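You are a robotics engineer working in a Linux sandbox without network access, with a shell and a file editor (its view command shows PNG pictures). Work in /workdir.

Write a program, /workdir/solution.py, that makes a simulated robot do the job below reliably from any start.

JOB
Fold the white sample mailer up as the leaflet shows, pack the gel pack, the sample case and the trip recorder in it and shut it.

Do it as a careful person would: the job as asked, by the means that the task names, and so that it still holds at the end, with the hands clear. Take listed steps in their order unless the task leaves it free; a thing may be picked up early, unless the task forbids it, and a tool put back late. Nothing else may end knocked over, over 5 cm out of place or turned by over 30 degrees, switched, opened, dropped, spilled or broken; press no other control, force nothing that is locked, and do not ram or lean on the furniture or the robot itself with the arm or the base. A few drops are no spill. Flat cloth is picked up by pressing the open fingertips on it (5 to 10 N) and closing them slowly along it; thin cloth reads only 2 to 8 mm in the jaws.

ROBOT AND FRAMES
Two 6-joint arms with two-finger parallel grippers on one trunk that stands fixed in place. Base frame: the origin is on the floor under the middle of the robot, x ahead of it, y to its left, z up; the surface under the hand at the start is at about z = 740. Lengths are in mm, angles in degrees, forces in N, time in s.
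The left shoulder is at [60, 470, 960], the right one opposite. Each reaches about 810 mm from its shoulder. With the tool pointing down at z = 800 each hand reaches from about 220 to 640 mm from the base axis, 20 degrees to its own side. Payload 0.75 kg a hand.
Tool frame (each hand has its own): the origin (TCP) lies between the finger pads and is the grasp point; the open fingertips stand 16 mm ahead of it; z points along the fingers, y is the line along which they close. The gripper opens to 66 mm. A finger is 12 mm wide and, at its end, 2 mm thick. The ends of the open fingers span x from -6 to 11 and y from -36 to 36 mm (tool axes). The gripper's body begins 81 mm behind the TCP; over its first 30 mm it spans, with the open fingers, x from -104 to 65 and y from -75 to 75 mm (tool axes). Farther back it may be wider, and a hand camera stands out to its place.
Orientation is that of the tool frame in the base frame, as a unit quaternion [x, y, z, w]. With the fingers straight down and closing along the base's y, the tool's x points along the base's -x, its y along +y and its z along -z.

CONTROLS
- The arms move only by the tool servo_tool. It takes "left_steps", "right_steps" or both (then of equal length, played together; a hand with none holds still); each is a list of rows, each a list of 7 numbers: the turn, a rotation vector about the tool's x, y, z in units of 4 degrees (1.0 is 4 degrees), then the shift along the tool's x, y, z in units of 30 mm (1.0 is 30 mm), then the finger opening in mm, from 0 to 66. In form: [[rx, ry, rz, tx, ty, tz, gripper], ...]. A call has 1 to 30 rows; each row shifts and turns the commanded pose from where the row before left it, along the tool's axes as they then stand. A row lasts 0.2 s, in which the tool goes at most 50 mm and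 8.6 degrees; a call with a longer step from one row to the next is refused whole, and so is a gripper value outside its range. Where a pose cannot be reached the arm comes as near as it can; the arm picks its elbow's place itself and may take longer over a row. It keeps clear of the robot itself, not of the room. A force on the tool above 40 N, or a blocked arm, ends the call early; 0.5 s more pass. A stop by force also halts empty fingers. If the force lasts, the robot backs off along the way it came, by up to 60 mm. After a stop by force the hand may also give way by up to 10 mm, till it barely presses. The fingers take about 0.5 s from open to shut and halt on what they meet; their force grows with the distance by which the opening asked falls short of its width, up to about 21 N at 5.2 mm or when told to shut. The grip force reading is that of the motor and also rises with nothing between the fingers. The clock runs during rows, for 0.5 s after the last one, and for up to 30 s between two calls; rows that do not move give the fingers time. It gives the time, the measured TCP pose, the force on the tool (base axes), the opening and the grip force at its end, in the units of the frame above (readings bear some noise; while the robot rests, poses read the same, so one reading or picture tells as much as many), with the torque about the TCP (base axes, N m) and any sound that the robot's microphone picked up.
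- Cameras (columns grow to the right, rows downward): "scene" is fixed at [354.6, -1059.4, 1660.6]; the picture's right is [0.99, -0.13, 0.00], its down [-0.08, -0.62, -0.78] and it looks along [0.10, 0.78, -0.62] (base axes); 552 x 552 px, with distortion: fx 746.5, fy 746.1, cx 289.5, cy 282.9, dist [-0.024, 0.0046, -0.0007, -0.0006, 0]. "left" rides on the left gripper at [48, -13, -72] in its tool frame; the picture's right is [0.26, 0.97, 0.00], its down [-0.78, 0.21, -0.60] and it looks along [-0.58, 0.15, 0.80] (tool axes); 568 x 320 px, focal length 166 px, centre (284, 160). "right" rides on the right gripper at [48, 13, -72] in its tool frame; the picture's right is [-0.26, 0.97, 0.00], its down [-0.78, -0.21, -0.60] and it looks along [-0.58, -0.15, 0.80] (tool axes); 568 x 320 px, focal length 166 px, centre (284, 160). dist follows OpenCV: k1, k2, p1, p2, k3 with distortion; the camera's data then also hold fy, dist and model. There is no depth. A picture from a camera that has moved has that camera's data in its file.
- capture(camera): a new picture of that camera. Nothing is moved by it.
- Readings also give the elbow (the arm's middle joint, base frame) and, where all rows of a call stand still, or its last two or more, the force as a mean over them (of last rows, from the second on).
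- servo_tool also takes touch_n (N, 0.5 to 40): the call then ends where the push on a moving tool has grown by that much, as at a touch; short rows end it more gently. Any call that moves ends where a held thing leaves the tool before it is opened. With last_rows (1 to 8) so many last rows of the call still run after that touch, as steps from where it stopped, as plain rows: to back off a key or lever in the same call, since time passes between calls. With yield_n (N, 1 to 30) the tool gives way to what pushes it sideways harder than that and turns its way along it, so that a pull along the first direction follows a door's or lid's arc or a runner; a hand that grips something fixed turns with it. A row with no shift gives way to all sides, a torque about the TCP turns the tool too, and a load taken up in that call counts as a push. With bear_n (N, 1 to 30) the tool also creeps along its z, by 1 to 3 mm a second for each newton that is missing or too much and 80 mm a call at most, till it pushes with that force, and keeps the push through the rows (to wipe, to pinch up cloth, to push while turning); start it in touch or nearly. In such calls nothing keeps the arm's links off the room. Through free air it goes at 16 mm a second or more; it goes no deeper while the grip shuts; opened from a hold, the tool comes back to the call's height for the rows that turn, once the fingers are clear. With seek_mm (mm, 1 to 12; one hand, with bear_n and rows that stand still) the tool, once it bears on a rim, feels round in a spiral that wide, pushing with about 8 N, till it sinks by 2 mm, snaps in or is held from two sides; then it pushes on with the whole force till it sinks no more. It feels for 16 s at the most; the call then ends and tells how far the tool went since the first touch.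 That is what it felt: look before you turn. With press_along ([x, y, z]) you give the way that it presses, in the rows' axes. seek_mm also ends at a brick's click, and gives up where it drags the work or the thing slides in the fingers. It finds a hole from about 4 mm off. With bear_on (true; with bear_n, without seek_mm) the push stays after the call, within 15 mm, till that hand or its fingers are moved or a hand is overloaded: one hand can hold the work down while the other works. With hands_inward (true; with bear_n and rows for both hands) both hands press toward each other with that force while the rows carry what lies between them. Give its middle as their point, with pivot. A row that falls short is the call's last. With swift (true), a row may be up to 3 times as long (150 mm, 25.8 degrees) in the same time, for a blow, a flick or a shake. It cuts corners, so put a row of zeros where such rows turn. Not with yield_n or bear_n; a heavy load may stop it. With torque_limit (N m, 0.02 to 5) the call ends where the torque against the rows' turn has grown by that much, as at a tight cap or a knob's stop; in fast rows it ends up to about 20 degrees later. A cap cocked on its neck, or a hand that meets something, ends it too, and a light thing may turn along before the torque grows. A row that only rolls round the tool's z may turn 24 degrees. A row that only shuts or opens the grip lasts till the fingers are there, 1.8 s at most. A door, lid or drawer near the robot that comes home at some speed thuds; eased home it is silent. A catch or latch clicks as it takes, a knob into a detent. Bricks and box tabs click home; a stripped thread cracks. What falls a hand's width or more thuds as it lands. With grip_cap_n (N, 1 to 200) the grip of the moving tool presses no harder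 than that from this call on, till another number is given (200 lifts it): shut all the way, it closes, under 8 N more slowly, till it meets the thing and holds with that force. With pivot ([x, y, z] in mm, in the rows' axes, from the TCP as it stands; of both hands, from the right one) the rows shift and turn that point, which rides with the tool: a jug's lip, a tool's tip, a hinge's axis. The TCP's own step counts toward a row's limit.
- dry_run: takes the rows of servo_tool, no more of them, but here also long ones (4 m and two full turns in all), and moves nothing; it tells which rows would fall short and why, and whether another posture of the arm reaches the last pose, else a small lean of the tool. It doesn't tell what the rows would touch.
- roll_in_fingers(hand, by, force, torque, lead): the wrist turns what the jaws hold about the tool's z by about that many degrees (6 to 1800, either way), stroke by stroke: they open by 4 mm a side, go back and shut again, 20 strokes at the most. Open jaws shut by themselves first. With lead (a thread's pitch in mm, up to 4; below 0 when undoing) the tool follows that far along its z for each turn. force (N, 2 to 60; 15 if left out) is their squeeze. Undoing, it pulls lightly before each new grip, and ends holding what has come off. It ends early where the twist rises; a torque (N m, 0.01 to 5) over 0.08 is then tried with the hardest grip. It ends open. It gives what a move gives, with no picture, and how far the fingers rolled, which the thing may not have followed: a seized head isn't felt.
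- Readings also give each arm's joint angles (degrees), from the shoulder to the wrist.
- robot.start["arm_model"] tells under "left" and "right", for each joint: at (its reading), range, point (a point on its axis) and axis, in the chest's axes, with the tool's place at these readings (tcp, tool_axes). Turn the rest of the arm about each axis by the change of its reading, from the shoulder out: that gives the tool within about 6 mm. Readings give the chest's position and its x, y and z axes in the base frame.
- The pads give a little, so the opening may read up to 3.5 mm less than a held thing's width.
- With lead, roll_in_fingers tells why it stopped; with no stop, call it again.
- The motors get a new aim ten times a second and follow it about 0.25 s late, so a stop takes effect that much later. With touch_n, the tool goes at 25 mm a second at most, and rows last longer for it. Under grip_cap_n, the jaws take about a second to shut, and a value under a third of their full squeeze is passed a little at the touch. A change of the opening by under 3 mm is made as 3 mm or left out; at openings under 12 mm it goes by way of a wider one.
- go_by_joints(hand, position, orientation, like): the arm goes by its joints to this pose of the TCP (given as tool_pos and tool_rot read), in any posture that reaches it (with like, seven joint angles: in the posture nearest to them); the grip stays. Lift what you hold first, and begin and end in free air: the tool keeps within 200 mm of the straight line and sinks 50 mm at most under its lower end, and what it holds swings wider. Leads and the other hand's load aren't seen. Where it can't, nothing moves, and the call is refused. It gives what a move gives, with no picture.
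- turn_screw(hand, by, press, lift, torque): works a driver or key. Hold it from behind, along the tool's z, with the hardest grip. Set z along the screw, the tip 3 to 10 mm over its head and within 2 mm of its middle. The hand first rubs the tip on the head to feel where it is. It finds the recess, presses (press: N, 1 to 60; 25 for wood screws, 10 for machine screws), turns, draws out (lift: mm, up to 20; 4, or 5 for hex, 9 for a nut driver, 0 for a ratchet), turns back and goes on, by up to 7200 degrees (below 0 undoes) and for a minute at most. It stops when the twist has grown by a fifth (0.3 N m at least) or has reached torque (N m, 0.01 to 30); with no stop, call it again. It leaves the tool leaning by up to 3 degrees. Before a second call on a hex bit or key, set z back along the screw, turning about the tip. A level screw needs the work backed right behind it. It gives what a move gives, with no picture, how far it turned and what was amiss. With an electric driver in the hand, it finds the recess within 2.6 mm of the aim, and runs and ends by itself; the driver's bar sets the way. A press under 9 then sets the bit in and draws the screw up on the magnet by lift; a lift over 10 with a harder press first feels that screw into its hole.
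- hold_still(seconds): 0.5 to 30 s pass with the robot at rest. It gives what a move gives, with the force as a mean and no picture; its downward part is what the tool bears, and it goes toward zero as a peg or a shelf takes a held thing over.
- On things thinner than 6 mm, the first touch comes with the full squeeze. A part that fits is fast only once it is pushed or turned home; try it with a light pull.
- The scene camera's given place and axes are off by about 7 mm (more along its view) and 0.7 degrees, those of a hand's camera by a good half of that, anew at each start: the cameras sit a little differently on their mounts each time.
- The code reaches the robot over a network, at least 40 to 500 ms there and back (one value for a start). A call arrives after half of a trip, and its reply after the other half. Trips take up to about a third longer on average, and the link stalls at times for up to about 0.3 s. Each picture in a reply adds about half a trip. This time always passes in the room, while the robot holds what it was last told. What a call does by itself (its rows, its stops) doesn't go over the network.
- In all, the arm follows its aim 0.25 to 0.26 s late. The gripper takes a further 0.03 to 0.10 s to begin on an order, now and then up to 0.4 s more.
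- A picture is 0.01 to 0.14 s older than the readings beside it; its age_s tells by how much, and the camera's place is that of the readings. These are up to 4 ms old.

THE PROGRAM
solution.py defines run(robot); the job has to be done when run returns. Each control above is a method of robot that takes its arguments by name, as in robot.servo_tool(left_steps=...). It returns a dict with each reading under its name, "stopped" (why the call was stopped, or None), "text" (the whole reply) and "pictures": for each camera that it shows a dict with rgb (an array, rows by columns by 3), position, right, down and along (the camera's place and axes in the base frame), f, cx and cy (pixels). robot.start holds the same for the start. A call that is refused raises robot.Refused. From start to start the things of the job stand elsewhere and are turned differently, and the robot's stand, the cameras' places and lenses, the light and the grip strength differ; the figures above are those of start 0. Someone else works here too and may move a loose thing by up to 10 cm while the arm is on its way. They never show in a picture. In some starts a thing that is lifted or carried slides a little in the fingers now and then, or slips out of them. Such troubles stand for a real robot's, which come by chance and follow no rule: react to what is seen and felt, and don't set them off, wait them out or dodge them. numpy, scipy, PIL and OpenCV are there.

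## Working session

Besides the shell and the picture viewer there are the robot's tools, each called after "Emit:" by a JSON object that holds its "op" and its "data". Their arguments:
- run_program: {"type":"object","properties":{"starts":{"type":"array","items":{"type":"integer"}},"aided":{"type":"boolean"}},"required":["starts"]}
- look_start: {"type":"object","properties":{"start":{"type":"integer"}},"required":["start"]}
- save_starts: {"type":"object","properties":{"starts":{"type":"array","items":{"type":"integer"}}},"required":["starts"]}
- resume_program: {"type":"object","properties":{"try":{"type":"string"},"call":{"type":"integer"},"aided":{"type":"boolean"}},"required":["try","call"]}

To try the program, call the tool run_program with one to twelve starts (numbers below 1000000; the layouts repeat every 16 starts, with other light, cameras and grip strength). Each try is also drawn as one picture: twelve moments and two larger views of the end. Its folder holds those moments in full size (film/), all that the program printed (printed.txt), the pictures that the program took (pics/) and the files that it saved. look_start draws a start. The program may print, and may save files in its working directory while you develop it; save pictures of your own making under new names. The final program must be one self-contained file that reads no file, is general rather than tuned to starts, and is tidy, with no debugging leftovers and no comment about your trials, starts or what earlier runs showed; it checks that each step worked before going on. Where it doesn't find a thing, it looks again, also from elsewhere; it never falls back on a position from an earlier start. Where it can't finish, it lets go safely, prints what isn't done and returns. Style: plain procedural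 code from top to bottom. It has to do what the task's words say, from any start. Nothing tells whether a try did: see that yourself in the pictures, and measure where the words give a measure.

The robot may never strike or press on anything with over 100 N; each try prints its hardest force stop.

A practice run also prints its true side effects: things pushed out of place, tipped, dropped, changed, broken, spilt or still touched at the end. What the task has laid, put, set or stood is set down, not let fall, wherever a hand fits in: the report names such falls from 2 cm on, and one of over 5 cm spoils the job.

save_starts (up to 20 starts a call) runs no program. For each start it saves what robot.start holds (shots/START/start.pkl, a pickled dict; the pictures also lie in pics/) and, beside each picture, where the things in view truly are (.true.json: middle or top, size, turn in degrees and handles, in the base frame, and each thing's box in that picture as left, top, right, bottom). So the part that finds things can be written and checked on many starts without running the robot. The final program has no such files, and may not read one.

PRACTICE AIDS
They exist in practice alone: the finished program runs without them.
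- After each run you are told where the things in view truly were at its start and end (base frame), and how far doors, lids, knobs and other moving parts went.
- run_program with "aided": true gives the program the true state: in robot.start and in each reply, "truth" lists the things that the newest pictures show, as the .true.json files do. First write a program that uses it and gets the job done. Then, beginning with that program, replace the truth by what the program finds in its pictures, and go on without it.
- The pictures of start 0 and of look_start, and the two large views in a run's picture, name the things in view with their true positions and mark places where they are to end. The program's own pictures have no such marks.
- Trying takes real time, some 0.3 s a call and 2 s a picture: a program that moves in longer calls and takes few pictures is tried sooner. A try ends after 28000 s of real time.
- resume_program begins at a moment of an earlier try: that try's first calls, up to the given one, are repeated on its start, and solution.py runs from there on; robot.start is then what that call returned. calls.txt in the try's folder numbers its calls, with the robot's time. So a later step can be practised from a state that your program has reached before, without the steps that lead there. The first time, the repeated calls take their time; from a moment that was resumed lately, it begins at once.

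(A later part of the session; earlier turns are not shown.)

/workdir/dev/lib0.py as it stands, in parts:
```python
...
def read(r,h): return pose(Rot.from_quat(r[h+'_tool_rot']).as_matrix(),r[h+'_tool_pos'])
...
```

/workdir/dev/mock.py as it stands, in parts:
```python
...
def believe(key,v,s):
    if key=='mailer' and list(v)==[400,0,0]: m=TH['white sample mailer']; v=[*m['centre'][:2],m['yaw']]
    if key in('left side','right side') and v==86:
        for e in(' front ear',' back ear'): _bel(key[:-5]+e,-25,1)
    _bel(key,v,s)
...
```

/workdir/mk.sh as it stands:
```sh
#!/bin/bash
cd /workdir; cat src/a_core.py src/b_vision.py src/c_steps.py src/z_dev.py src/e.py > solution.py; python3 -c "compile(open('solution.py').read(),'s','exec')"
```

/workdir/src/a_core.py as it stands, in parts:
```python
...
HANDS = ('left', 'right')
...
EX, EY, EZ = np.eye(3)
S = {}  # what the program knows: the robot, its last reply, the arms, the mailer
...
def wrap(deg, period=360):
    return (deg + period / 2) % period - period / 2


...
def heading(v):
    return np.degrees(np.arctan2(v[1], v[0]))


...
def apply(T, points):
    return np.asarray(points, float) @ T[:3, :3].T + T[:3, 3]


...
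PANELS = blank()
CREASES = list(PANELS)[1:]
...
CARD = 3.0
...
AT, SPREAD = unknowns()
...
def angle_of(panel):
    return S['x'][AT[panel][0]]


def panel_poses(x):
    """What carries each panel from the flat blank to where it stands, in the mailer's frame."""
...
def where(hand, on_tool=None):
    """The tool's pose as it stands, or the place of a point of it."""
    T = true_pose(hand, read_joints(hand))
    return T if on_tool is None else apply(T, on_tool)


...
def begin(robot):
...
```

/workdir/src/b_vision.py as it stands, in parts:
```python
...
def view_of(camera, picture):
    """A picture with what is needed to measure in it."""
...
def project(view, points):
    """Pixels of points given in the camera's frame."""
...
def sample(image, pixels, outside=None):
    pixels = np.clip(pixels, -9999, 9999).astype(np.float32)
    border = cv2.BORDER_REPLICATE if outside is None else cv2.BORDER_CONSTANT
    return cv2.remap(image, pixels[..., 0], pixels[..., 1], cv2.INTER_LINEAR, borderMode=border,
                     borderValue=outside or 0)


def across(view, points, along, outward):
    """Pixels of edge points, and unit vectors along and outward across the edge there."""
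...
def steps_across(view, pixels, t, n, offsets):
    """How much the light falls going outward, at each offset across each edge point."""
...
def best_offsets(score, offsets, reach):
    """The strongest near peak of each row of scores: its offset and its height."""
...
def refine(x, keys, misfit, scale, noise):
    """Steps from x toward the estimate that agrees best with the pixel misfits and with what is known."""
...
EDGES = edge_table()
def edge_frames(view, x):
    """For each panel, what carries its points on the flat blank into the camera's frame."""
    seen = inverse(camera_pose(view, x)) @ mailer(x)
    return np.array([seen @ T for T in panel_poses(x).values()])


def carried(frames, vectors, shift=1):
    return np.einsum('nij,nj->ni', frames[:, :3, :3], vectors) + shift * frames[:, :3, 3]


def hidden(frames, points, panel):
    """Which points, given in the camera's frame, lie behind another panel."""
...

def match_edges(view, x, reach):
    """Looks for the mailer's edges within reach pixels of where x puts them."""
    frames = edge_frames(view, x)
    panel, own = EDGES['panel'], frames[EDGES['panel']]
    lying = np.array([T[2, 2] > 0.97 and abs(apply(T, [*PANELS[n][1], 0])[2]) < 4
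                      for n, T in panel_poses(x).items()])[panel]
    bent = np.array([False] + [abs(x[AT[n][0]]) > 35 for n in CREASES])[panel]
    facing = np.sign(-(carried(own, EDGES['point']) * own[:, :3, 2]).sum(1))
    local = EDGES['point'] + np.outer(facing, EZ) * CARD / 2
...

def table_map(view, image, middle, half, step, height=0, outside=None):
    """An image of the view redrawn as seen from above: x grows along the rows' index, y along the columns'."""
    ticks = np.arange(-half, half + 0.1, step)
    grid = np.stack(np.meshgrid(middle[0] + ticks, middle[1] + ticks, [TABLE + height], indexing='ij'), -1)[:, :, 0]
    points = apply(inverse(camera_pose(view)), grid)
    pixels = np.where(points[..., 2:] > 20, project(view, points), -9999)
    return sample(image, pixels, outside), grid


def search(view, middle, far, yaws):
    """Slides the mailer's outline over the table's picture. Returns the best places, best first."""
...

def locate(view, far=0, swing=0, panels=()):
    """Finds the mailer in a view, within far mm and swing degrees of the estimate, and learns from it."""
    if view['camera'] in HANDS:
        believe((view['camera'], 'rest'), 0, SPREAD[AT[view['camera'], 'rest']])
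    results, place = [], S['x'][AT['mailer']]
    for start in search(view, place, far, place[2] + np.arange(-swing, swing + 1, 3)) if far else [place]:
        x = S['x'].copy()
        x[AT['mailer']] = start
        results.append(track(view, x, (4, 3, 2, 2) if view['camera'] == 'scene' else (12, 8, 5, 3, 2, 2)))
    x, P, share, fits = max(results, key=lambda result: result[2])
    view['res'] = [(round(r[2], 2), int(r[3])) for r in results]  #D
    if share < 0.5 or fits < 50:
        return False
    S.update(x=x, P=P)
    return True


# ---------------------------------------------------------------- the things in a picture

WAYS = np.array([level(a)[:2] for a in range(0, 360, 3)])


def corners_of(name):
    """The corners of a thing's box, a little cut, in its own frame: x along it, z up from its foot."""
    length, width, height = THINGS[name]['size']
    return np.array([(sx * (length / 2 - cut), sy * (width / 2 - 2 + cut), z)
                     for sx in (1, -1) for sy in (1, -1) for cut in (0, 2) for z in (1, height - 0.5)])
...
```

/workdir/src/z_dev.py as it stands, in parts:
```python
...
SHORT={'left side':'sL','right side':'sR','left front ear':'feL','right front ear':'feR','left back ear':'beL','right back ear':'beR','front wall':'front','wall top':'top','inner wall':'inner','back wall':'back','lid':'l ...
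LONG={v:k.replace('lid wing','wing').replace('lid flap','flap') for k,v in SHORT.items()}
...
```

```bash
cd /workdir; ls runs/057_start8/pics | wc -l; ls runs/057_start8/pics | head -8; head -5 runs/057_start8/calls.txt; cut -c1-170 runs/043_start3/printed.txt | head -12; cut -c1-170 runs/046_start3/printed.txt | head -12; python3 - <<'E'
import pickle
L=pickle.load(open('/workdir/runs/057_start8/log.pkl','rb')); print(len(L)); print(L[5]['r'].keys()); print(L[5]['r']['text'])
E
ls -la --time-style=full-iso runs/057_start8 | cut -c24-
```

```text
112
000_left.json
000_left.png
000_right.json
000_right.png
000_scene.json
000_scene.png
004_left.json
004_left.png
1 4.3 s servo_tool
2 9.3 s servo_tool
3 9.3 s capture
4 13.3 s servo_tool
5 13.4 s capture
   miss left [-1.9  2.6  4.1 -0.7 -0.1 -0.2]
188 hold l w 1.0 118.5 3.9 | at 1.4 119.5 3.3 | F 0 0 18 g19.6 | 424 -49 0 t0 top=66 front=91 inner=52 feL=95 flap=91 wR=92 wL=92 beR=84 beL=81
189 tuck 37.2 r w -0.0 -40.8 44.2 | at -1.4 -40.7 41.6 | F -3 -2 3 g0.0 | 424 -49 0 t0 inner=45 top=63 front=90 feL=93
190 STOP stopped in row 8 (right hand): the held thing left the tool; the commanded pose is now the measured one
191 tuck 27.6 r w -0.0 -45.0 26.5 | at 0.5 -45.5 25.9 | F 1 0 0 g2.7 | 424 -49 0 t0 top=76 inner=66 front=91 sR=88
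MARK down 191
192 pinch 9.3 r w -0.0 -52.5 25.4 | at 2.4 -53.0 26.1 | F -3 -3 0 g24.6 | 425 -48 0 t0 top=68 inner=112 feL=90
193 rock94 8.4 r w -0.0 -53.6 24.9 | at 1.3 -53.1 26.5 | F 0 0 1 g24.7 | 425 -48 0 t0 top=63 inner=117
194 rock90 8.2 r w -0.0 -53.6 24.4 | at 1.7 -53.0 26.4 | F 0 0 1 g23.5 | 425 -48 0 t0 top=60 inner=119 back=-1
195 rock98 8.7 r w -0.0 -53.5 25.3 | at 2.1 -52.8 29.5 | F -2 -3 1 g25.0 | 425 -48 0 t2 top=68 inner=112 back=2
196 rock94 8.4 r w -0.0 -53.6 24.9 | at 1.9 -53.6 26.2 | F 0 0 0 g24.6 | 425 -48 0 t0 top=65 inner=115
197 rock90 8.2 r w -0.0 -53.6 24.4 | at 1.7 -53.5 26.3 | F -1 0 0 g24.0 | 425 -48 0 t0 top=60 inner=119 back=-1
192 STOP stopped in row 2 (right hand): the held thing left the tool; the commanded pose is now the measured one
193 press 25.3 r w -0.0 -46.0 19.4 | at -0.7 -48.6 15.8 | F -3 -3 2 g1.7 | 424 -49 0 t0 inner=70.3 front=88.1 top=87.1 feL=89.4 flap=91.1 wR=91.6 wL=92.0 beR=83.6 beL=80.
194 up 23.4 r w -0.0 -46.0 22.4 | at 0.6 -48.4 20.0 | F 6 6 -2 g3.4 | 425 -49 0 t2 inner=72.0 top=86.2 lid=0.6 back=1.3
195 pinch 8.7 r w -0.0 -52.5 21.5 | at 1.0 -53.5 22.0 | F -3 -4 -1 g24.5 | 425 -49 0 t3 inner=110.8 front=90.4 top=69.2 back=2.6
196 rock94 8.4 r w -0.0 -53.6 20.9 | at 0.2 -55.5 19.1 | F -3 -3 -1 g24.5 | 425 -51 0 t1 inner=112.8 top=67.1 back=0.9
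197 rock90 8.2 r w -0.0 -53.6 20.5 | at -0.2 -56.2 17.3 | F 0 1 -4 g23.7 | 424 -51 0 t0 inner=115.1 top=64.7
MARK pinched 197
198 rock95 8.7 r w -0.0 -53.6 21.0 | at -0.3 -56.9 17.2 | F -5 -4 2 g25.0 | 424 -52 0 t0 inner=109.8 top=70.3
199 rock100 9.7 r w -0.0 -53.5 21.5 | at 0.6 -56.5 19.3 | F -7 -7 3 g25.1 | 425 -51 1 t1 inner=105.2 top=75.1 feL=90.0
200 open 10.4 r w -0.0 -53.5 21.5 | at 0.5 -56.6 17.4 | F 7 5 2 g8.1 | 425 -51 1 t0 
201 open 11.0 r w -0.0 -53.5 21.5 | at -0.4 -57.4 17.9 | F -2 -3 0 g4.6 | 425 -52 1 t0 inner=106.0 top=74.2
202 open 15.0 r w -0.0 -53.5 21.5 | at -0.2 -57.0 17.9 | F -1 0 0 g0.0 | 425 -51 1 t0 inner=105.1 front=89.6 top=73.6
53
dict_keys(['stopped', 'text', 'time_s', 'left_tool_pos', 'left_tool_rot', 'left_wrist_force', 'left_torque', 'left_finger_gap', 'left_grip_force', 'left_joint angles', 'left_elbow', 'right_tool_pos', 'right_tool_rot', 'right_wrist_force', 'right_torque', 'right_finger_gap', 'right_grip_force', 'right_joint angles', 'right_elbow', "right joints allow a turn about the tool's z of", 'chest position', 'chest axes'])
time_s: 37.4
left_tool_pos: [330.0, 307.2, 920.4]
left_tool_rot: [-0.304, 0.93, -0.183, 0.093]
left_wrist_force: [0.9, -0.1, 0.2]
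left_torque: [0.0, 0.08, 0.0]
left_finger_gap: 65.9
left_grip_force: 0.1
left_joint angles: [26.5, -13.9, 0.0, 136.6, 12.7, 35.4, 53.5]
left_elbow: [47.0, 476.0, 1266.0]
right_tool_pos: [372.1, -108.0, 868.2]
right_tool_rot: [0.136, 0.987, 0.063, 0.063]
right_wrist_force: [-2.0, -3.0, -0.8]
right_torque: [-0.03, -0.04, 0.04]
right_finger_gap: 65.9
right_grip_force: 0.1
right_joint angles: [50.2, 24.7, 0.0, 93.7, -2.9, 51.6, 67.4]
right_elbow: [175.0, -331.9, 1208.0]
right joints allow a turn about the tool's z of: [100.0, -240.0]
chest position: [-0.1, 0.0, 960.2]
chest axes: [[1.0, 0.0, 0.0], [0.0, 1.0, 0.0], [0.0, 0.0, 1.0]]

nt     4096 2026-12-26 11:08:59.866539780 +0000 .
nt     4096 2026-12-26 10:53:06.798499581 +0000 ..
nt     7736 1970-01-01 00:00:00.000000000 +0000 calls.txt
nt    12452 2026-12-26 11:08:26.374516086 +0000 dbg.txt
nt     4096 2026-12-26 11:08:59.802539777 +0000 film
nt  1164314 1970-01-01 00:00:00.000000000 +0000 film.png
nt 31925032 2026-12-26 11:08:26.370538367 +0000 log.pkl
nt    49126 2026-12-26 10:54:02.090224172 +0000 mark_cal.pkl
nt    49905 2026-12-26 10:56:13.267377567 +0000 mark_clear.pkl
nt    50251 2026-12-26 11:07:54.731553073 +0000 mark_down.pkl
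nt    50108 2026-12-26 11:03:44.185829699 +0000 mark_ears.pkl
nt    50105 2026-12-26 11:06:29.819668880 +0000 mark_flap.pkl
nt    50129 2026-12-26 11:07:14.447327790 +0000 mark_front.pkl
nt    49883 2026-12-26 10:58:20.486002491 +0000 mark_laid.pkl
nt    50109 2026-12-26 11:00:28.950598856 +0000 mark_sides.pkl
nt    50105 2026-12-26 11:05:29.497741624 +0000 mark_wings.pkl
nt     4096 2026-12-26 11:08:26.343100194 +0000 pics
nt      323 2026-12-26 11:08:26.374516086 +0000 printed.txt
nt    79892 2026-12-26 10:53:06.805252219 +0000 solution.py
```

```bash
cd /workdir; cat > dev/ld.py <<'E'
for f in ('a_core','b_vision','c_steps','z_dev'): exec(compile(open(f'/workdir/src/{f}.py').read(),f,'exec'))
def fresh(k):
    class R: start=pickle.load(open(f'/workdir/shots/{k%16}/start.pkl','rb'))
    begin(R); return R.start
def rundir(n,k=None): return sorted(glob.glob('/workdir/runs/%03d_start%s'%(n,'*' if k is None else k)))[0]
def logof(n,k=None): return pickle.load(open(rundir(n,k)+'/log.pkl','rb'))
def enter(l):
    import copy
    S.update(copy.deepcopy(l['S'])); S['reply']=l['r']; return view_of(l['cam'],l['pic'])
def grid(ims,cols,name='/workdir/v/a.png'):
    ims=list(ims)
    while len(ims)%cols: ims.append(ims[0]*0)
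    cv2.imwrite(name,np.vstack([np.hstack(ims[i:i+cols]) for i in range(0,len(ims),cols)]))
def bright(v,sc=1):
    im=(255*(v['rgb'][:,:,::-1]/255.)**0.8).astype(np.uint8)
    return cv2.resize(im,None,fx=sc,fy=sc,interpolation=cv2.INTER_CUBIC)
def overlay(v,sc=1,x=None,crop=None):
    x=S['x'] if x is None else x; im=bright(v,sc)
    mis,shown,good,px=match_edges(v,x,2); r=np.full(len(px),9.); 
    if good.any(): r[good]=abs(mis(x))
    for u,s,e in zip(px,shown,r):
        if s: cv2.circle(im,tuple(int(a) for a in ((u+.5)*sc-.5)*4),int(2+1*sc),(0,200,0) if e<.8 else (0,0,255),-1,cv2.LINE_AA,2)
    return im
def label(im,t): cv2.putText(im,t,(4,14),0,.45,(0,255,255),1,cv2.LINE_AA); return im
E
cat > dev/t6.py <<'E'
exec(open('/workdir/dev/ld.py').read())
L=[l for l in logof(57) if 'panels' in l]
print([(l['n'],l['cam'][0],l['panels'][:1]) for l in L])
ims=[]
for l in [L[i] for i in (5,6,9,11,13,17,21,23,26,28,29,30) if i<len(L)]:
    v=enter(l); ims.append(label(bright(v),'%d %s'%(l['n'],l['panels'][:1])))
grid(ims,3)
E
python3 dev/t6.py
```

```text
[(85, 'l', ()), (93, 'l', ()), (101, 'l', ()), (109, 'l', ()), (117, 'l', ()), (122, 'l', ()), (136, 'l', ('left side',)), (142, 'r', ()), (155, 'r', ('right side',)), (164, 'r', ('right side',)), (170, 'l', ()), (180, 'l', ('left front ear',)), (186, 'l', ()), (195, 'l', ('left back ear',)), (201, 'r', ()), (210, 'r', ('right front ear',)), (216, 'r', ()), (225, 'r', ('right back ear',)), (229, 'l', ()), (236, 'l', ()), (241, 'l', ()), (255, 'l', ('left wing',)), (261, 'r', ()), (274, 'r', ('right wing',)), (278, 'l', ()), (285, 'l', ()), (290, 'l', ()), (303, 'l', ('flap',)), (309, 'r', ()), (321, 'r', ('front wall',)), (350, 'r', ('front wall',))]
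```

View /workdir/v/a.png

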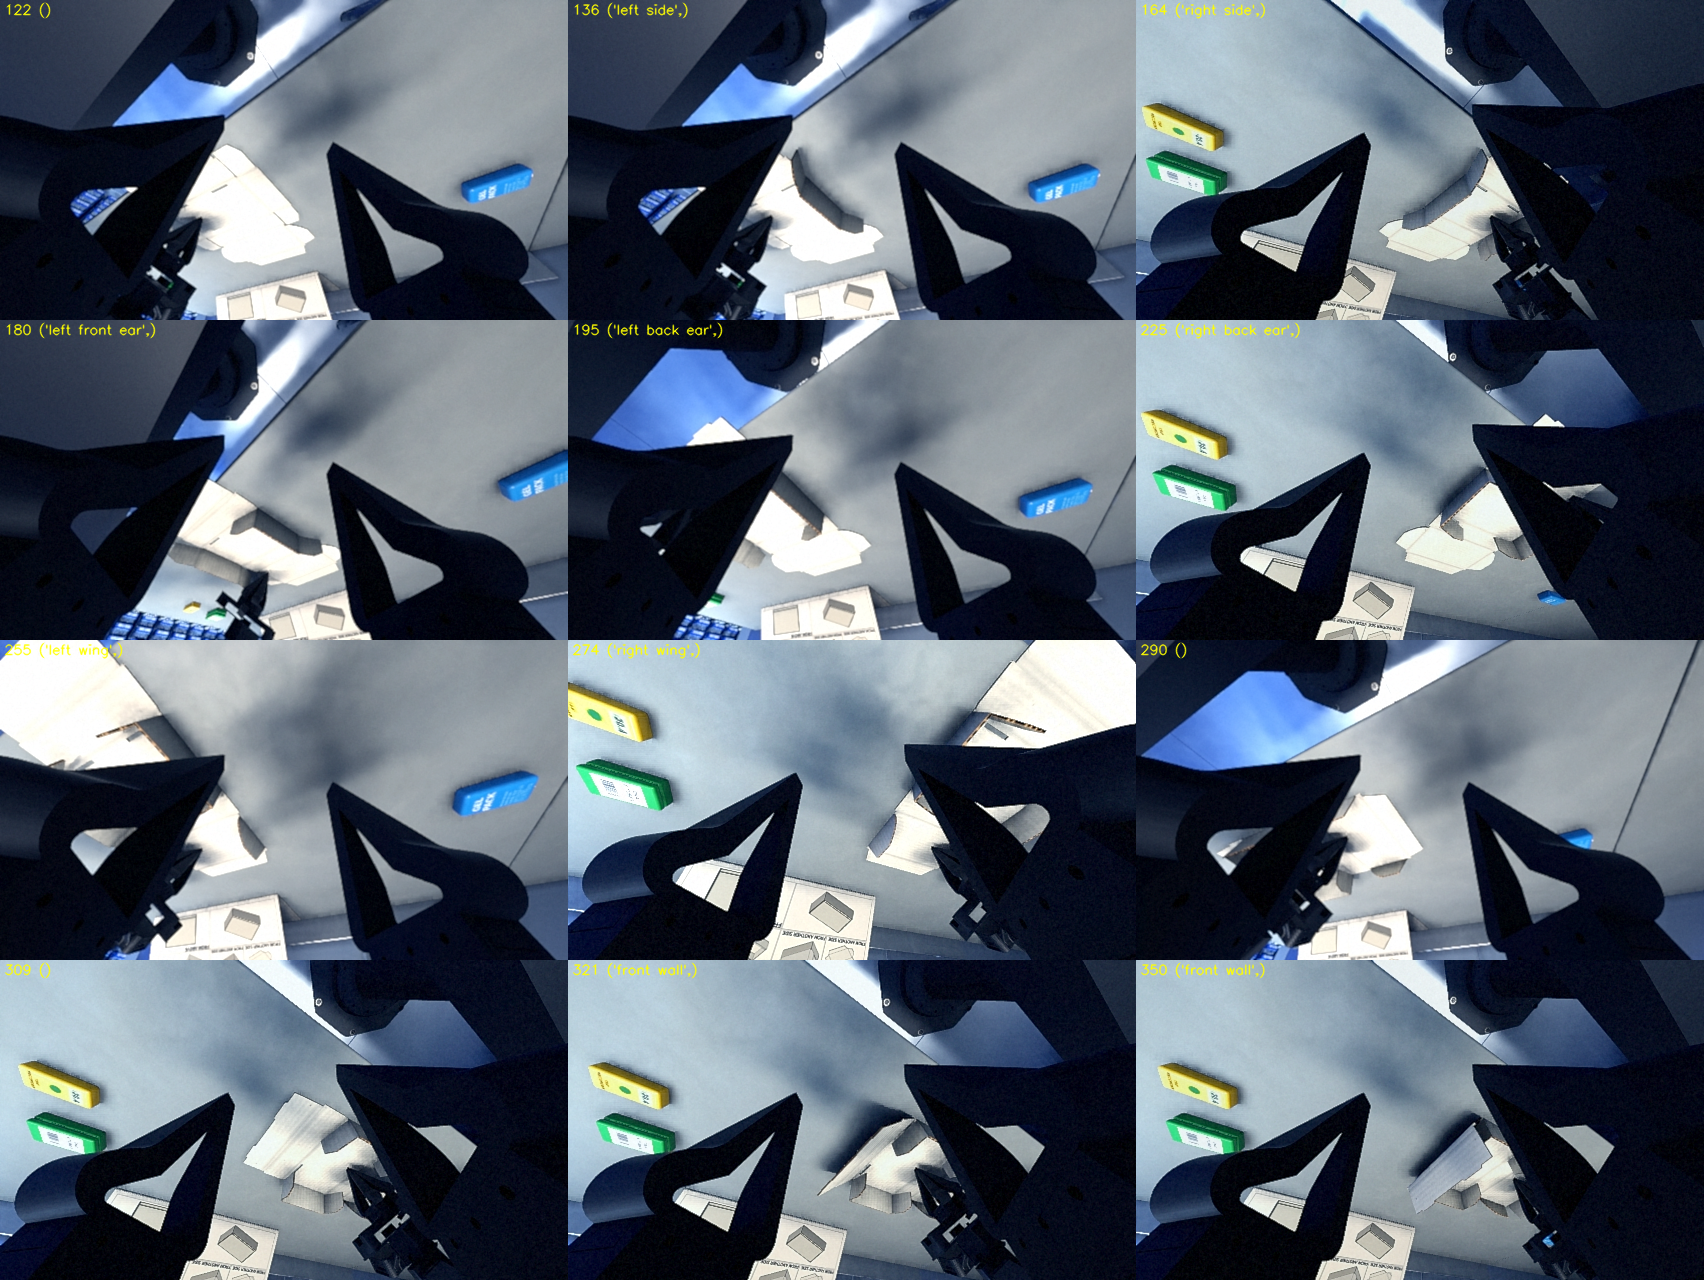

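```bash
cd /workdir; python3 - <<'E'
s=open('/workdir/src/b_vision.py').read()
a=s.index("def match_edges"); b=s.index("def table_map")
s=s[:a]+'''def family(panels):
    """Which edge points belong to these panels or to those that hang on them."""
    names = list(panels)
    for name in CREASES:
        names += [name] * (PANELS[name][0] in names)
    return np.isin(EDGES['panel'], [list(PANELS).index(name) for name in names])


def match_edges(view, x, reach, chosen):
    """Looks for the chosen edge points within reach pixels of where x puts them.

    Returns the pixel misfits of the ones that it finds, as a function of the
    estimate, and how clear each of those is that should be in view.
    """
    edges = {key: column[chosen] for key, column in EDGES.items()}
    frames, panel = edge_frames(view, x), edges['panel']
    own = frames[panel]
    lying = np.array([T[2, 2] > 0.97 and abs(apply(T, [*PANELS[n][1], 0])[2]) < 4
                      for n, T in panel_poses(x).items()])[panel]
    bent = np.array([False] + [abs(x[AT[n][0]]) > 35 for n in CREASES])[panel]
    facing = np.sign(-(carried(own, edges['point']) * own[:, :3, 2]).sum(1))
    local = edges['point'] + np.outer(facing, EZ) * CARD / 2
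    points = carried(own, local)
    pixels, t, n = across(view, points, carried(own, edges['along'], 0), carried(own, edges['out'], 0))
    thickness = ((project(view, points - CARD * facing[:, None] * own[:, :3, 2]) - pixels) * n).sum(1)
    offsets = np.arange(-reach - 0.5, reach + 0.6, 0.5)
    fall, spots = steps_across(view, pixels, t, n, offsets[None])
    rim = steps_across(view, pixels, t, n, offsets + np.maximum(thickness, 0)[:, None])[0]
    score = np.where(lying[:, None], fall, (np.abs(fall) + np.abs(rim)) * 0.7)
    score[sample(view['robot'], spots, 1) > 0.3] = 0
    offset, strength = best_offsets(score, offsets, reach)
    shown = ((points[:, 2] > 25) & (sample(view['robot'], pixels[None], 1)[0] < 0.3) & (bent | ~edges['crease'])
             & ~hidden(frames, points, panel) & ~(edges['narrow'] & (reach > 5)))
    good = shown & (strength > 0.04)
    found = pixels + offset[:, None] * n
    view['dbg'] = (shown, good, pixels)  #D

    def misfit(x):
        at = project(view, carried(edge_frames(view, x)[panel[good]], local[good]))
        return ((at - found[good]) * n[good]).sum(1) * np.where(lying[good], 1, 0.5)

    return misfit, strength[shown]


def track(view, x, reaches, without=()):
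    """Fits the estimate to the mailer's edges. Returns it with the share of the edges that fit, and their number."""
    camera = view['camera']
    keys = ['mailer'] + [n for n in CREASES if S['P'][AT[n][0], AT[n][0]] > 0.05 and n not in without]
    keys += ['scene'] if camera == 'scene' else [(camera, part) for part in ('joints', 'stand', 'camera', 'rest')]
    for reach in reaches:
        misfit, strength = match_edges(view, x, reach, ~family(without))
        if np.sum(strength > 0.04) < 20:
            return x, S['P'], 0, 0
        x, P = refine(x, keys, misfit, 0.25 * reach, 0.5 * reach)
    fits = np.sum(np.abs(misfit(x)) < 0.8)
    return x, P, fits / len(strength), fits


def measure_angle(view, x, panel, unsure):
    """The angle of a panel at which its edges show best; the unsure panels that hang on it are left out."""
    chosen = family([panel]) & ~family([name for name in unsure if PANELS[name][0] == panel]) & ~EDGES['crease']
    angles, scores = np.arange(-45 if 'ear' in panel else 0, 120, 2.5), []
    for angle in angles:
        trial = x.copy()
        trial[AT[panel]] = angle
        strength = match_edges(view, trial, 1, chosen)[1]
        scores.append(np.sum(np.minimum(strength, 0.3) - 0.08))
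    view.setdefault('scan', {})[panel] = angles, np.array(scores)  #D
    return angles[np.argmax(np.convolve(scores, [0.5, 1, 0.5], 'same'))]


'''+s[b:]
a=s.index("def locate("); b=s.index("# ---------------------------------------------------------------- the things in a picture")
s=s[:a]+'''def locate(view, far=0, swing=0, panels=()):
    """Finds the mailer in a view, within far mm and swing degrees of the estimate, and learns from it.

    The panels named may stand at any angle.
    """
    if view['camera'] in HANDS:
        believe((view['camera'], 'rest'), 0, SPREAD[AT[view['camera'], 'rest']])
    results, place = [], S['x'][AT['mailer']]
    for start in search(view, place, far, place[2] + np.arange(-swing, swing + 1, 3)) if far else [place]:
        x = S['x'].copy()
        x[AT['mailer']] = start
        results.append(track(view, x, (4, 3, 2, 2) if view['camera'] == 'scene' else (12, 8, 5, 3, 2, 2), panels))
    x, P, share, fits = max(results, key=lambda result: result[2])
    view['res'] = [(round(float(r[2]), 2), int(r[3])) for r in results]  #D
    if share < 0.5 or fits < 40:
        return False
    if panels:
        for panel in panels:
            x[AT[panel]] = measure_angle(view, x, panel, panels)
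            believe(panel, x[AT[panel]], 4)
        x, P, _, _ = track(view, x, (2, 2))
    S.update(x=x, P=P)
    return True


'''+s[b:]
open('/workdir/src/b_vision.py','w').write(s)
s=open('/workdir/dev/ld.py').read()
s=s.replace("mis,shown,good,px=match_edges(v,x,2);","mis,_=match_edges(v,x,2,~family([])); shown,good,px=v['dbg'];")
open('/workdir/dev/ld.py','w').write(s)
E
cat > dev/t6.py <<'E'
exec(open('/workdir/dev/ld.py').read())
L=[l for l in logof(57) if 'panels' in l]
ims=[]
for l in L:
    v=enter(l); t=time.time(); S['P'][AT['mailer'],AT['mailer']]+=[25,25,1]
    for n in ('front wall','wall top','inner wall'):
        if l['n']==350: believe(n,l['angles'][SHORT[n]],3)
    ok=_locate(v,panels=l['panels']); d=S['x'][AT['mailer']]-[*l['B'][:2,3],heading(l['B'][:3,0])]; d[2]=wrap(d[2])
    print(l['n'],l['cam'][0],ok,v['res'],d,' '.join('%s %d/%d'%(k,angle_of(LONG[k]),a) for k,a in l['angles'].items() if abs(angle_of(LONG[k])-a)>2.5 or LONG[k] in l['panels']),'%.1fs'%(time.time()-t))
    if l['panels']: ims.append(label(overlay(v,3)[300:900,450:1250],'%d %s'%(l['n'],l['panels'][:1])))
grid([cv2.resize(i,None,fx=.6,fy=.6,interpolation=cv2.INTER_AREA) for i in ims],4)
E
python3 dev/t6.py
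```

```text
85 l True [(0.93, 253)] [ 3.8 -0.7 -0.4]  0.2s
93 l False [(0.14, 47)] [-21.3  -6.   14.4]  0.2s
101 l False [(0.1, 31)] [-13.7 -21.4  22.1]  0.2s
109 l True [(0.92, 280)] [ 2.9 -1.6 -0.4]  0.2s
117 l True [(0.95, 280)] [ 3.2 -1.2 -0.5]  0.2s
122 l True [(0.9, 261)] [ 1.6 -1.1 -0.3]  0.2s
136 l True [(0.89, 154)] [ 1.  -0.6 -0.4] feL -27/-28 sL 89/90 beL -27/-28 0.7s
142 r True [(0.94, 276)] [ 3.3 -0.  -0.4]  0.2s
155 r True [(0.99, 189)] [ 3.2 -0.9 -0.1] feR 67/0 sR 14/44 beR 6/0 0.6s
164 r True [(0.96, 197)] [ 2.7 -0.6 -0.2] feR -20/-22 sR 90/88 beR -23/-22 0.7s
170 l True [(0.94, 292)] [ 1.3 -1.  -0.4]  0.2s
180 l True [(0.97, 260)] [ 2.4 -1.6 -0.5] feL 82/81 0.5s
186 l True [(0.91, 231)] [ 0.8  1.3 -0.6] feR -22/-19 sR 88/75 0.2s
195 l True [(0.91, 221)] [ 1.9 -0.9 -0.3] beL 80/82 0.4s
201 r True [(0.97, 298)] [ 3.6 -0.2 -0.5]  0.2s
210 r True [(0.96, 259)] [ 4.   0.2 -0.2] feR 79/79 0.5s
216 r True [(0.97, 193)] [ 5.  -0.2 -0.1]  0.2s
225 r True [(0.92, 186)] [ 5.1  0.2 -0.1] beR 87/82 0.4s
229 l True [(0.95, 242)] [ 1.5 -0.3 -0.4]  0.2s
236 l True [(0.93, 234)] [ 2.1 -0.8 -0.4]  0.2s
241 l True [(0.97, 201)] [ 2.9  0.1 -0.5]  0.2s
255 l True [(0.96, 171)] [ 2.7  0.9 -0.6] wL 102/102 0.3s
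261 r True [(0.99, 179)] [ 3.9 -0.7 -0.1]  0.2s
274 r True [(0.99, 144)] [ 3.6 -1.1 -0.3] wR 104/102 0.4s
278 l True [(0.95, 267)] [ 1.8 -0.6 -0.4]  0.2s
285 l True [(0.93, 347)] [ 3.7 -1.6 -0.7]  0.2s
290 l True [(0.95, 207)] [ 1.7 -0.4 -0.5]  0.3s
303 l True [(0.9, 150)] [ 1.7 -0.7 -0.5] flap 70/67 0.4s
309 r True [(0.96, 243)] [ 2.7 -1.3 -0. ]  0.2s
321 r True [(0.79, 129)] [ 2.4  0.2 -0.9] feR 79/86 inner 0/1 top 2/1 front 40/39 feL 81/86 sL 88/85 0.6s
350 r True [(0.92, 91)] [ 1.1 -1.5 -1. ] inner 14/2 top 41/57 front 55/51 0.5s
```

View /workdir/v/a.png

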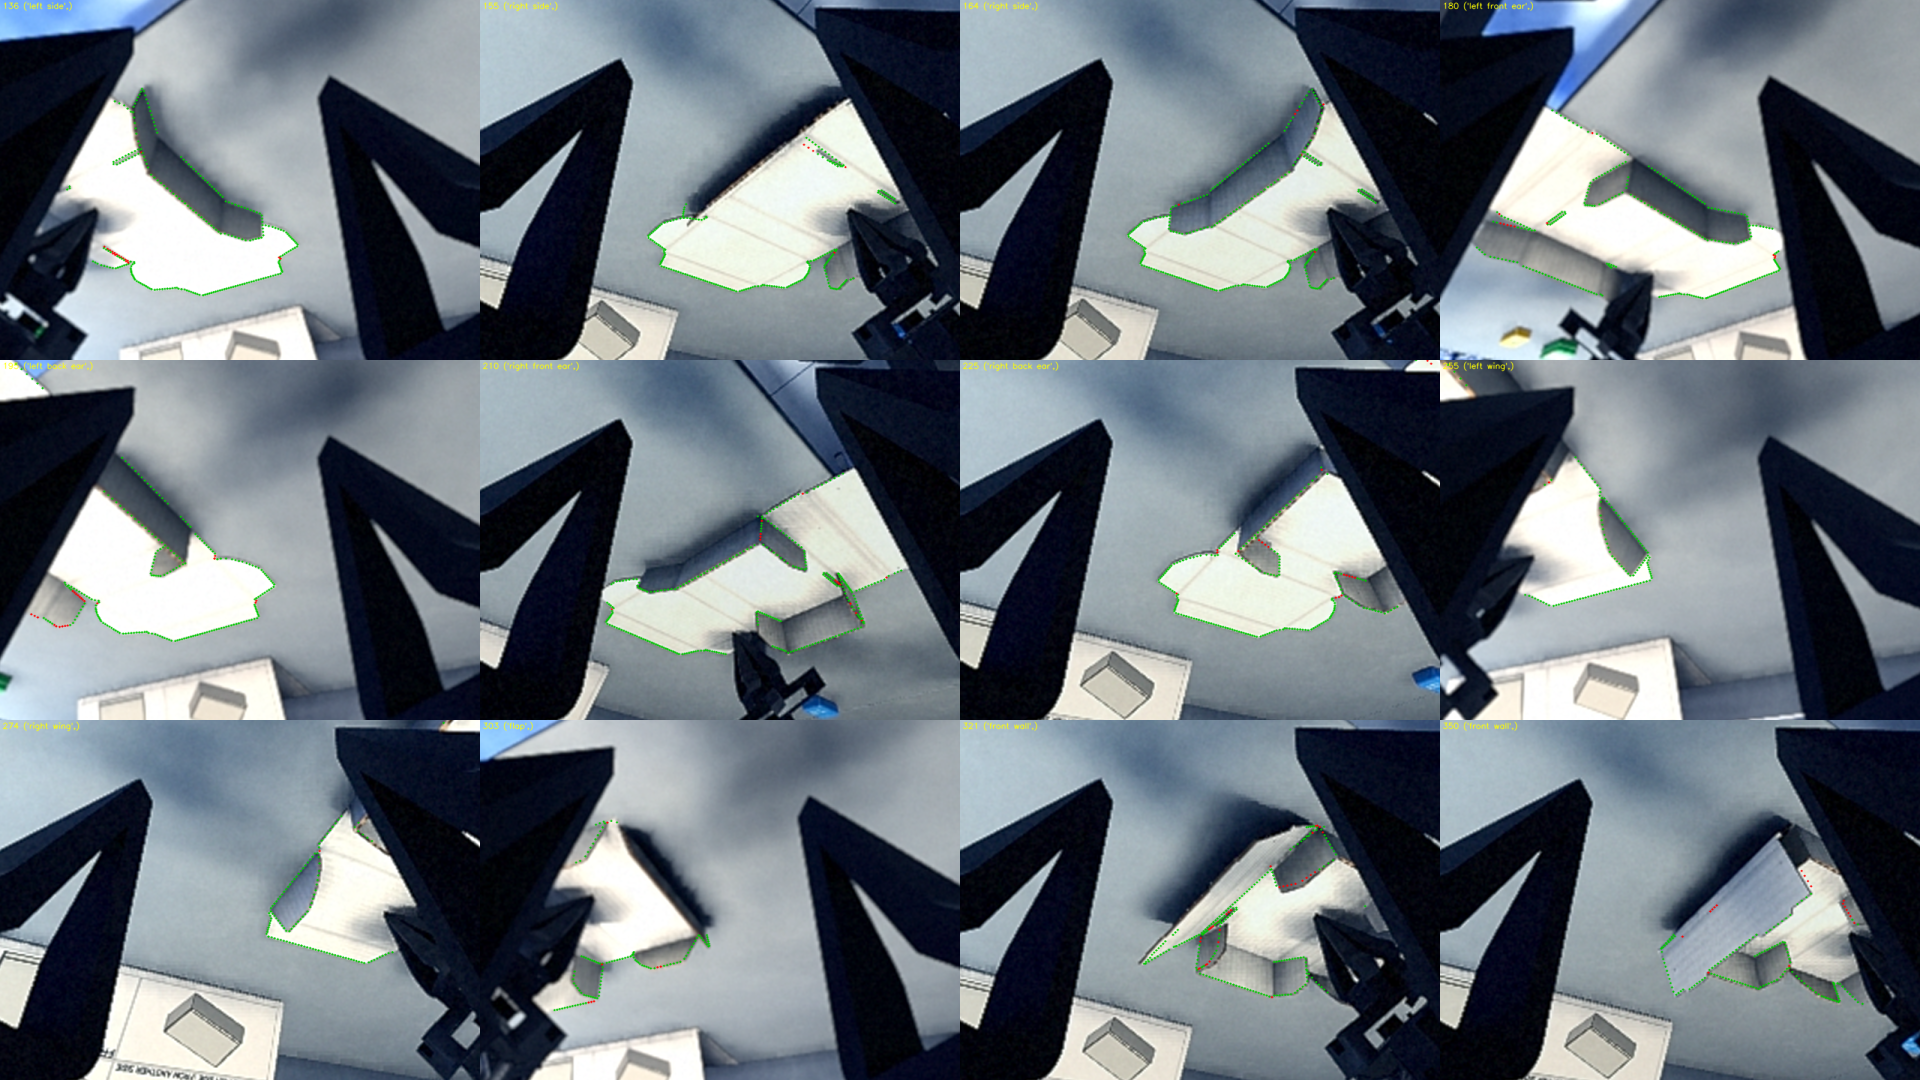

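```bash
cd /workdir; cut -c1-150 runs/057_start8/dbg.txt | sed -n '/MARK laid/,/MARK sides/p;/MARK ears/,/MARK flap/p' | grep "lift\|arc\|more\|push\|held" | sed 's/| [0-9]* [-0-9]* [-0-9]* t.//'
```

```text
125 push l w 43.1 -0.9 -1.5 | at 41.8 -2.3 -1.2 | F 8 0 4 g4.0  
126 lift l w 39.1 -0.9 16.3 | at 16.4 11.4 22.7 | F -3 0 -6 g0.1  sL=4.1
129 push l w 40.2 -1.0 -1.0 | at 37.2 0.4 -0.3 | F 1 -5 -1 g2.0  sL=12.5
130 arc40 l w 26.8 0.0 21.1 | at 22.8 2.8 20.2 | F 2 1 -9 g1.6  sL=47.2
131 arc152 l w -29.4 0.0 17.3 | at -29.1 2.6 20.5 | F 16 12 21 g0.0  feL=-24.4 sL=146.5 beL=-24.4
132 more1.5 l w -29.4 0.0 17.3 | at -30.1 2.6 18.3 | F 6 1 14 g0.1  feL=-42.0 sL=150.6 beL=-41.9
133 held l w -29.4 0.0 17.3 | at -30.7 2.8 16.9 | F 2 0 11 g0.2  feL=-55.9 sL=153.7 beL=-55.9
145 push r w 42.6 0.6 -1.5 | at 41.7 2.5 -1.4 | F 10 0 1 g3.2  
146 lift r w 38.7 0.6 16.3 | at 15.9 -11.4 23.5 | F 0 0 -6 g0.1  
149 push r w 39.7 0.7 -1.1 | at 43.7 7.3 -0.8 | F 7 0 1 g1.6  
150 arc40 r w 26.8 -0.0 21.1 | at 38.0 8.6 17.8 | F 12 -1 -5 g4.3  sR=23.1
151 arc152 r w -29.4 -0.0 17.3 | at -29.9 -4.8 11.3 | F 4 -4 5 g0.1  sR=44.8
152 held r w -29.4 -0.0 17.3 | at -30.7 -4.5 11.1 | F 3 -3 3 g0.1  
158 arc40 r w 26.8 -0.0 21.1 | at 24.7 -1.7 21.9 | F 0 1 -7 g0.2  sR=46.2
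159 arc152 r w -29.4 -0.0 17.3 | at -29.1 -3.1 20.4 | F 15 -9 19 g0.0  feR=-20.3 sR=144.9 beR=-20.2
160 more1.4 r w -29.4 -0.0 17.3 | at -29.9 -3.2 19.0 | F 6 -2 16 g0.0  feR=-31.9 sR=148.1 beR=-31.9
161 held r w -29.4 -0.0 17.3 | at -30.5 -3.3 17.5 | F 2 -1 11 g0.1  feR=-46.0 sR=150.9 beR=-46.0
244 push l w 35.2 -0.8 -1.5 | at 33.7 -0.5 -1.0 | F 7 -6 8 g6.4  
245 lift l w 32.0 -0.8 13.0 | at 32.3 -0.8 8.7 | F 12 -2 -7 g7.0  wL=16.8
246 lift l w 30.9 -0.8 18.0 | at -25.7 36.1 25.1 | F -3 -2 -5 g0.2  wL=4.2
249 push l w 30.6 0.5 -0.9 | at 29.5 -1.5 -0.7 | F 1 -8 1 g0.9  wL=11.8
250 arc41 l w 20.6 0.0 16.2 | at 18.1 -0.8 17.3 | F 2 -4 -8 g2.1  wL=48.4
251 arc163 l w -24.6 0.0 9.1 | at -32.6 8.5 5.4 | F 8 14 13 g0.1  wL=172.0
252 held l w -24.6 0.0 9.1 | at -32.8 8.1 5.5 | F 7 11 12 g0.0  
264 push r w 35.5 1.0 -1.3 | at 35.4 4.7 -1.3 | F 15 -4 4 g4.4  
265 lift r w 32.3 1.0 13.2 | at 32.6 4.5 11.3 | F 11 3 -7 g5.6  wR=21.8
268 push r w 30.1 -0.8 -0.8 | at 30.3 1.3 -0.5 | F 5 -1 2 g1.6  wR=11.8
269 arc41 r w 20.6 -0.0 16.2 | at 17.2 0.4 15.0 | F 3 2 -8 g2.2  wR=47.0
270 arc163 r w -24.6 -0.0 9.1 | at -27.4 -5.2 4.9 | F 9 -13 15 g0.1  wR=172.0
271 held r w -24.6 -0.0 9.1 | at -27.7 -4.8 4.9 | F 8 -11 14 g0.0  
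293 push l w 34.3 -1.0 -1.5 | at 33.6 -2.0 -1.2 | F 12 0 2 g5.0  
294 lift l w 31.2 -1.0 12.5 | at -5.6 15.4 21.7 | F -1 0 -6 g0.1  flap=4.3
297 push l w 31.4 -1.1 -0.8 | at 32.6 -3.7 -0.5 | F 6 -5 0 g1.0  flap=8.0
298 arc41 l w 19.7 0.0 15.3 | at 18.2 -2.9 18.0 | F 5 -1 -9 g2.9  flap=49.4
299 arc102 l w -3.7 0.0 24.7 | at -9.5 3.4 24.8 | F 7 6 4 g0.5  flap=114.0
300 held l w -3.7 0.0 24.7 | at -10.7 3.5 24.3 | F 6 3 4 g1.0  flap=116.1
```

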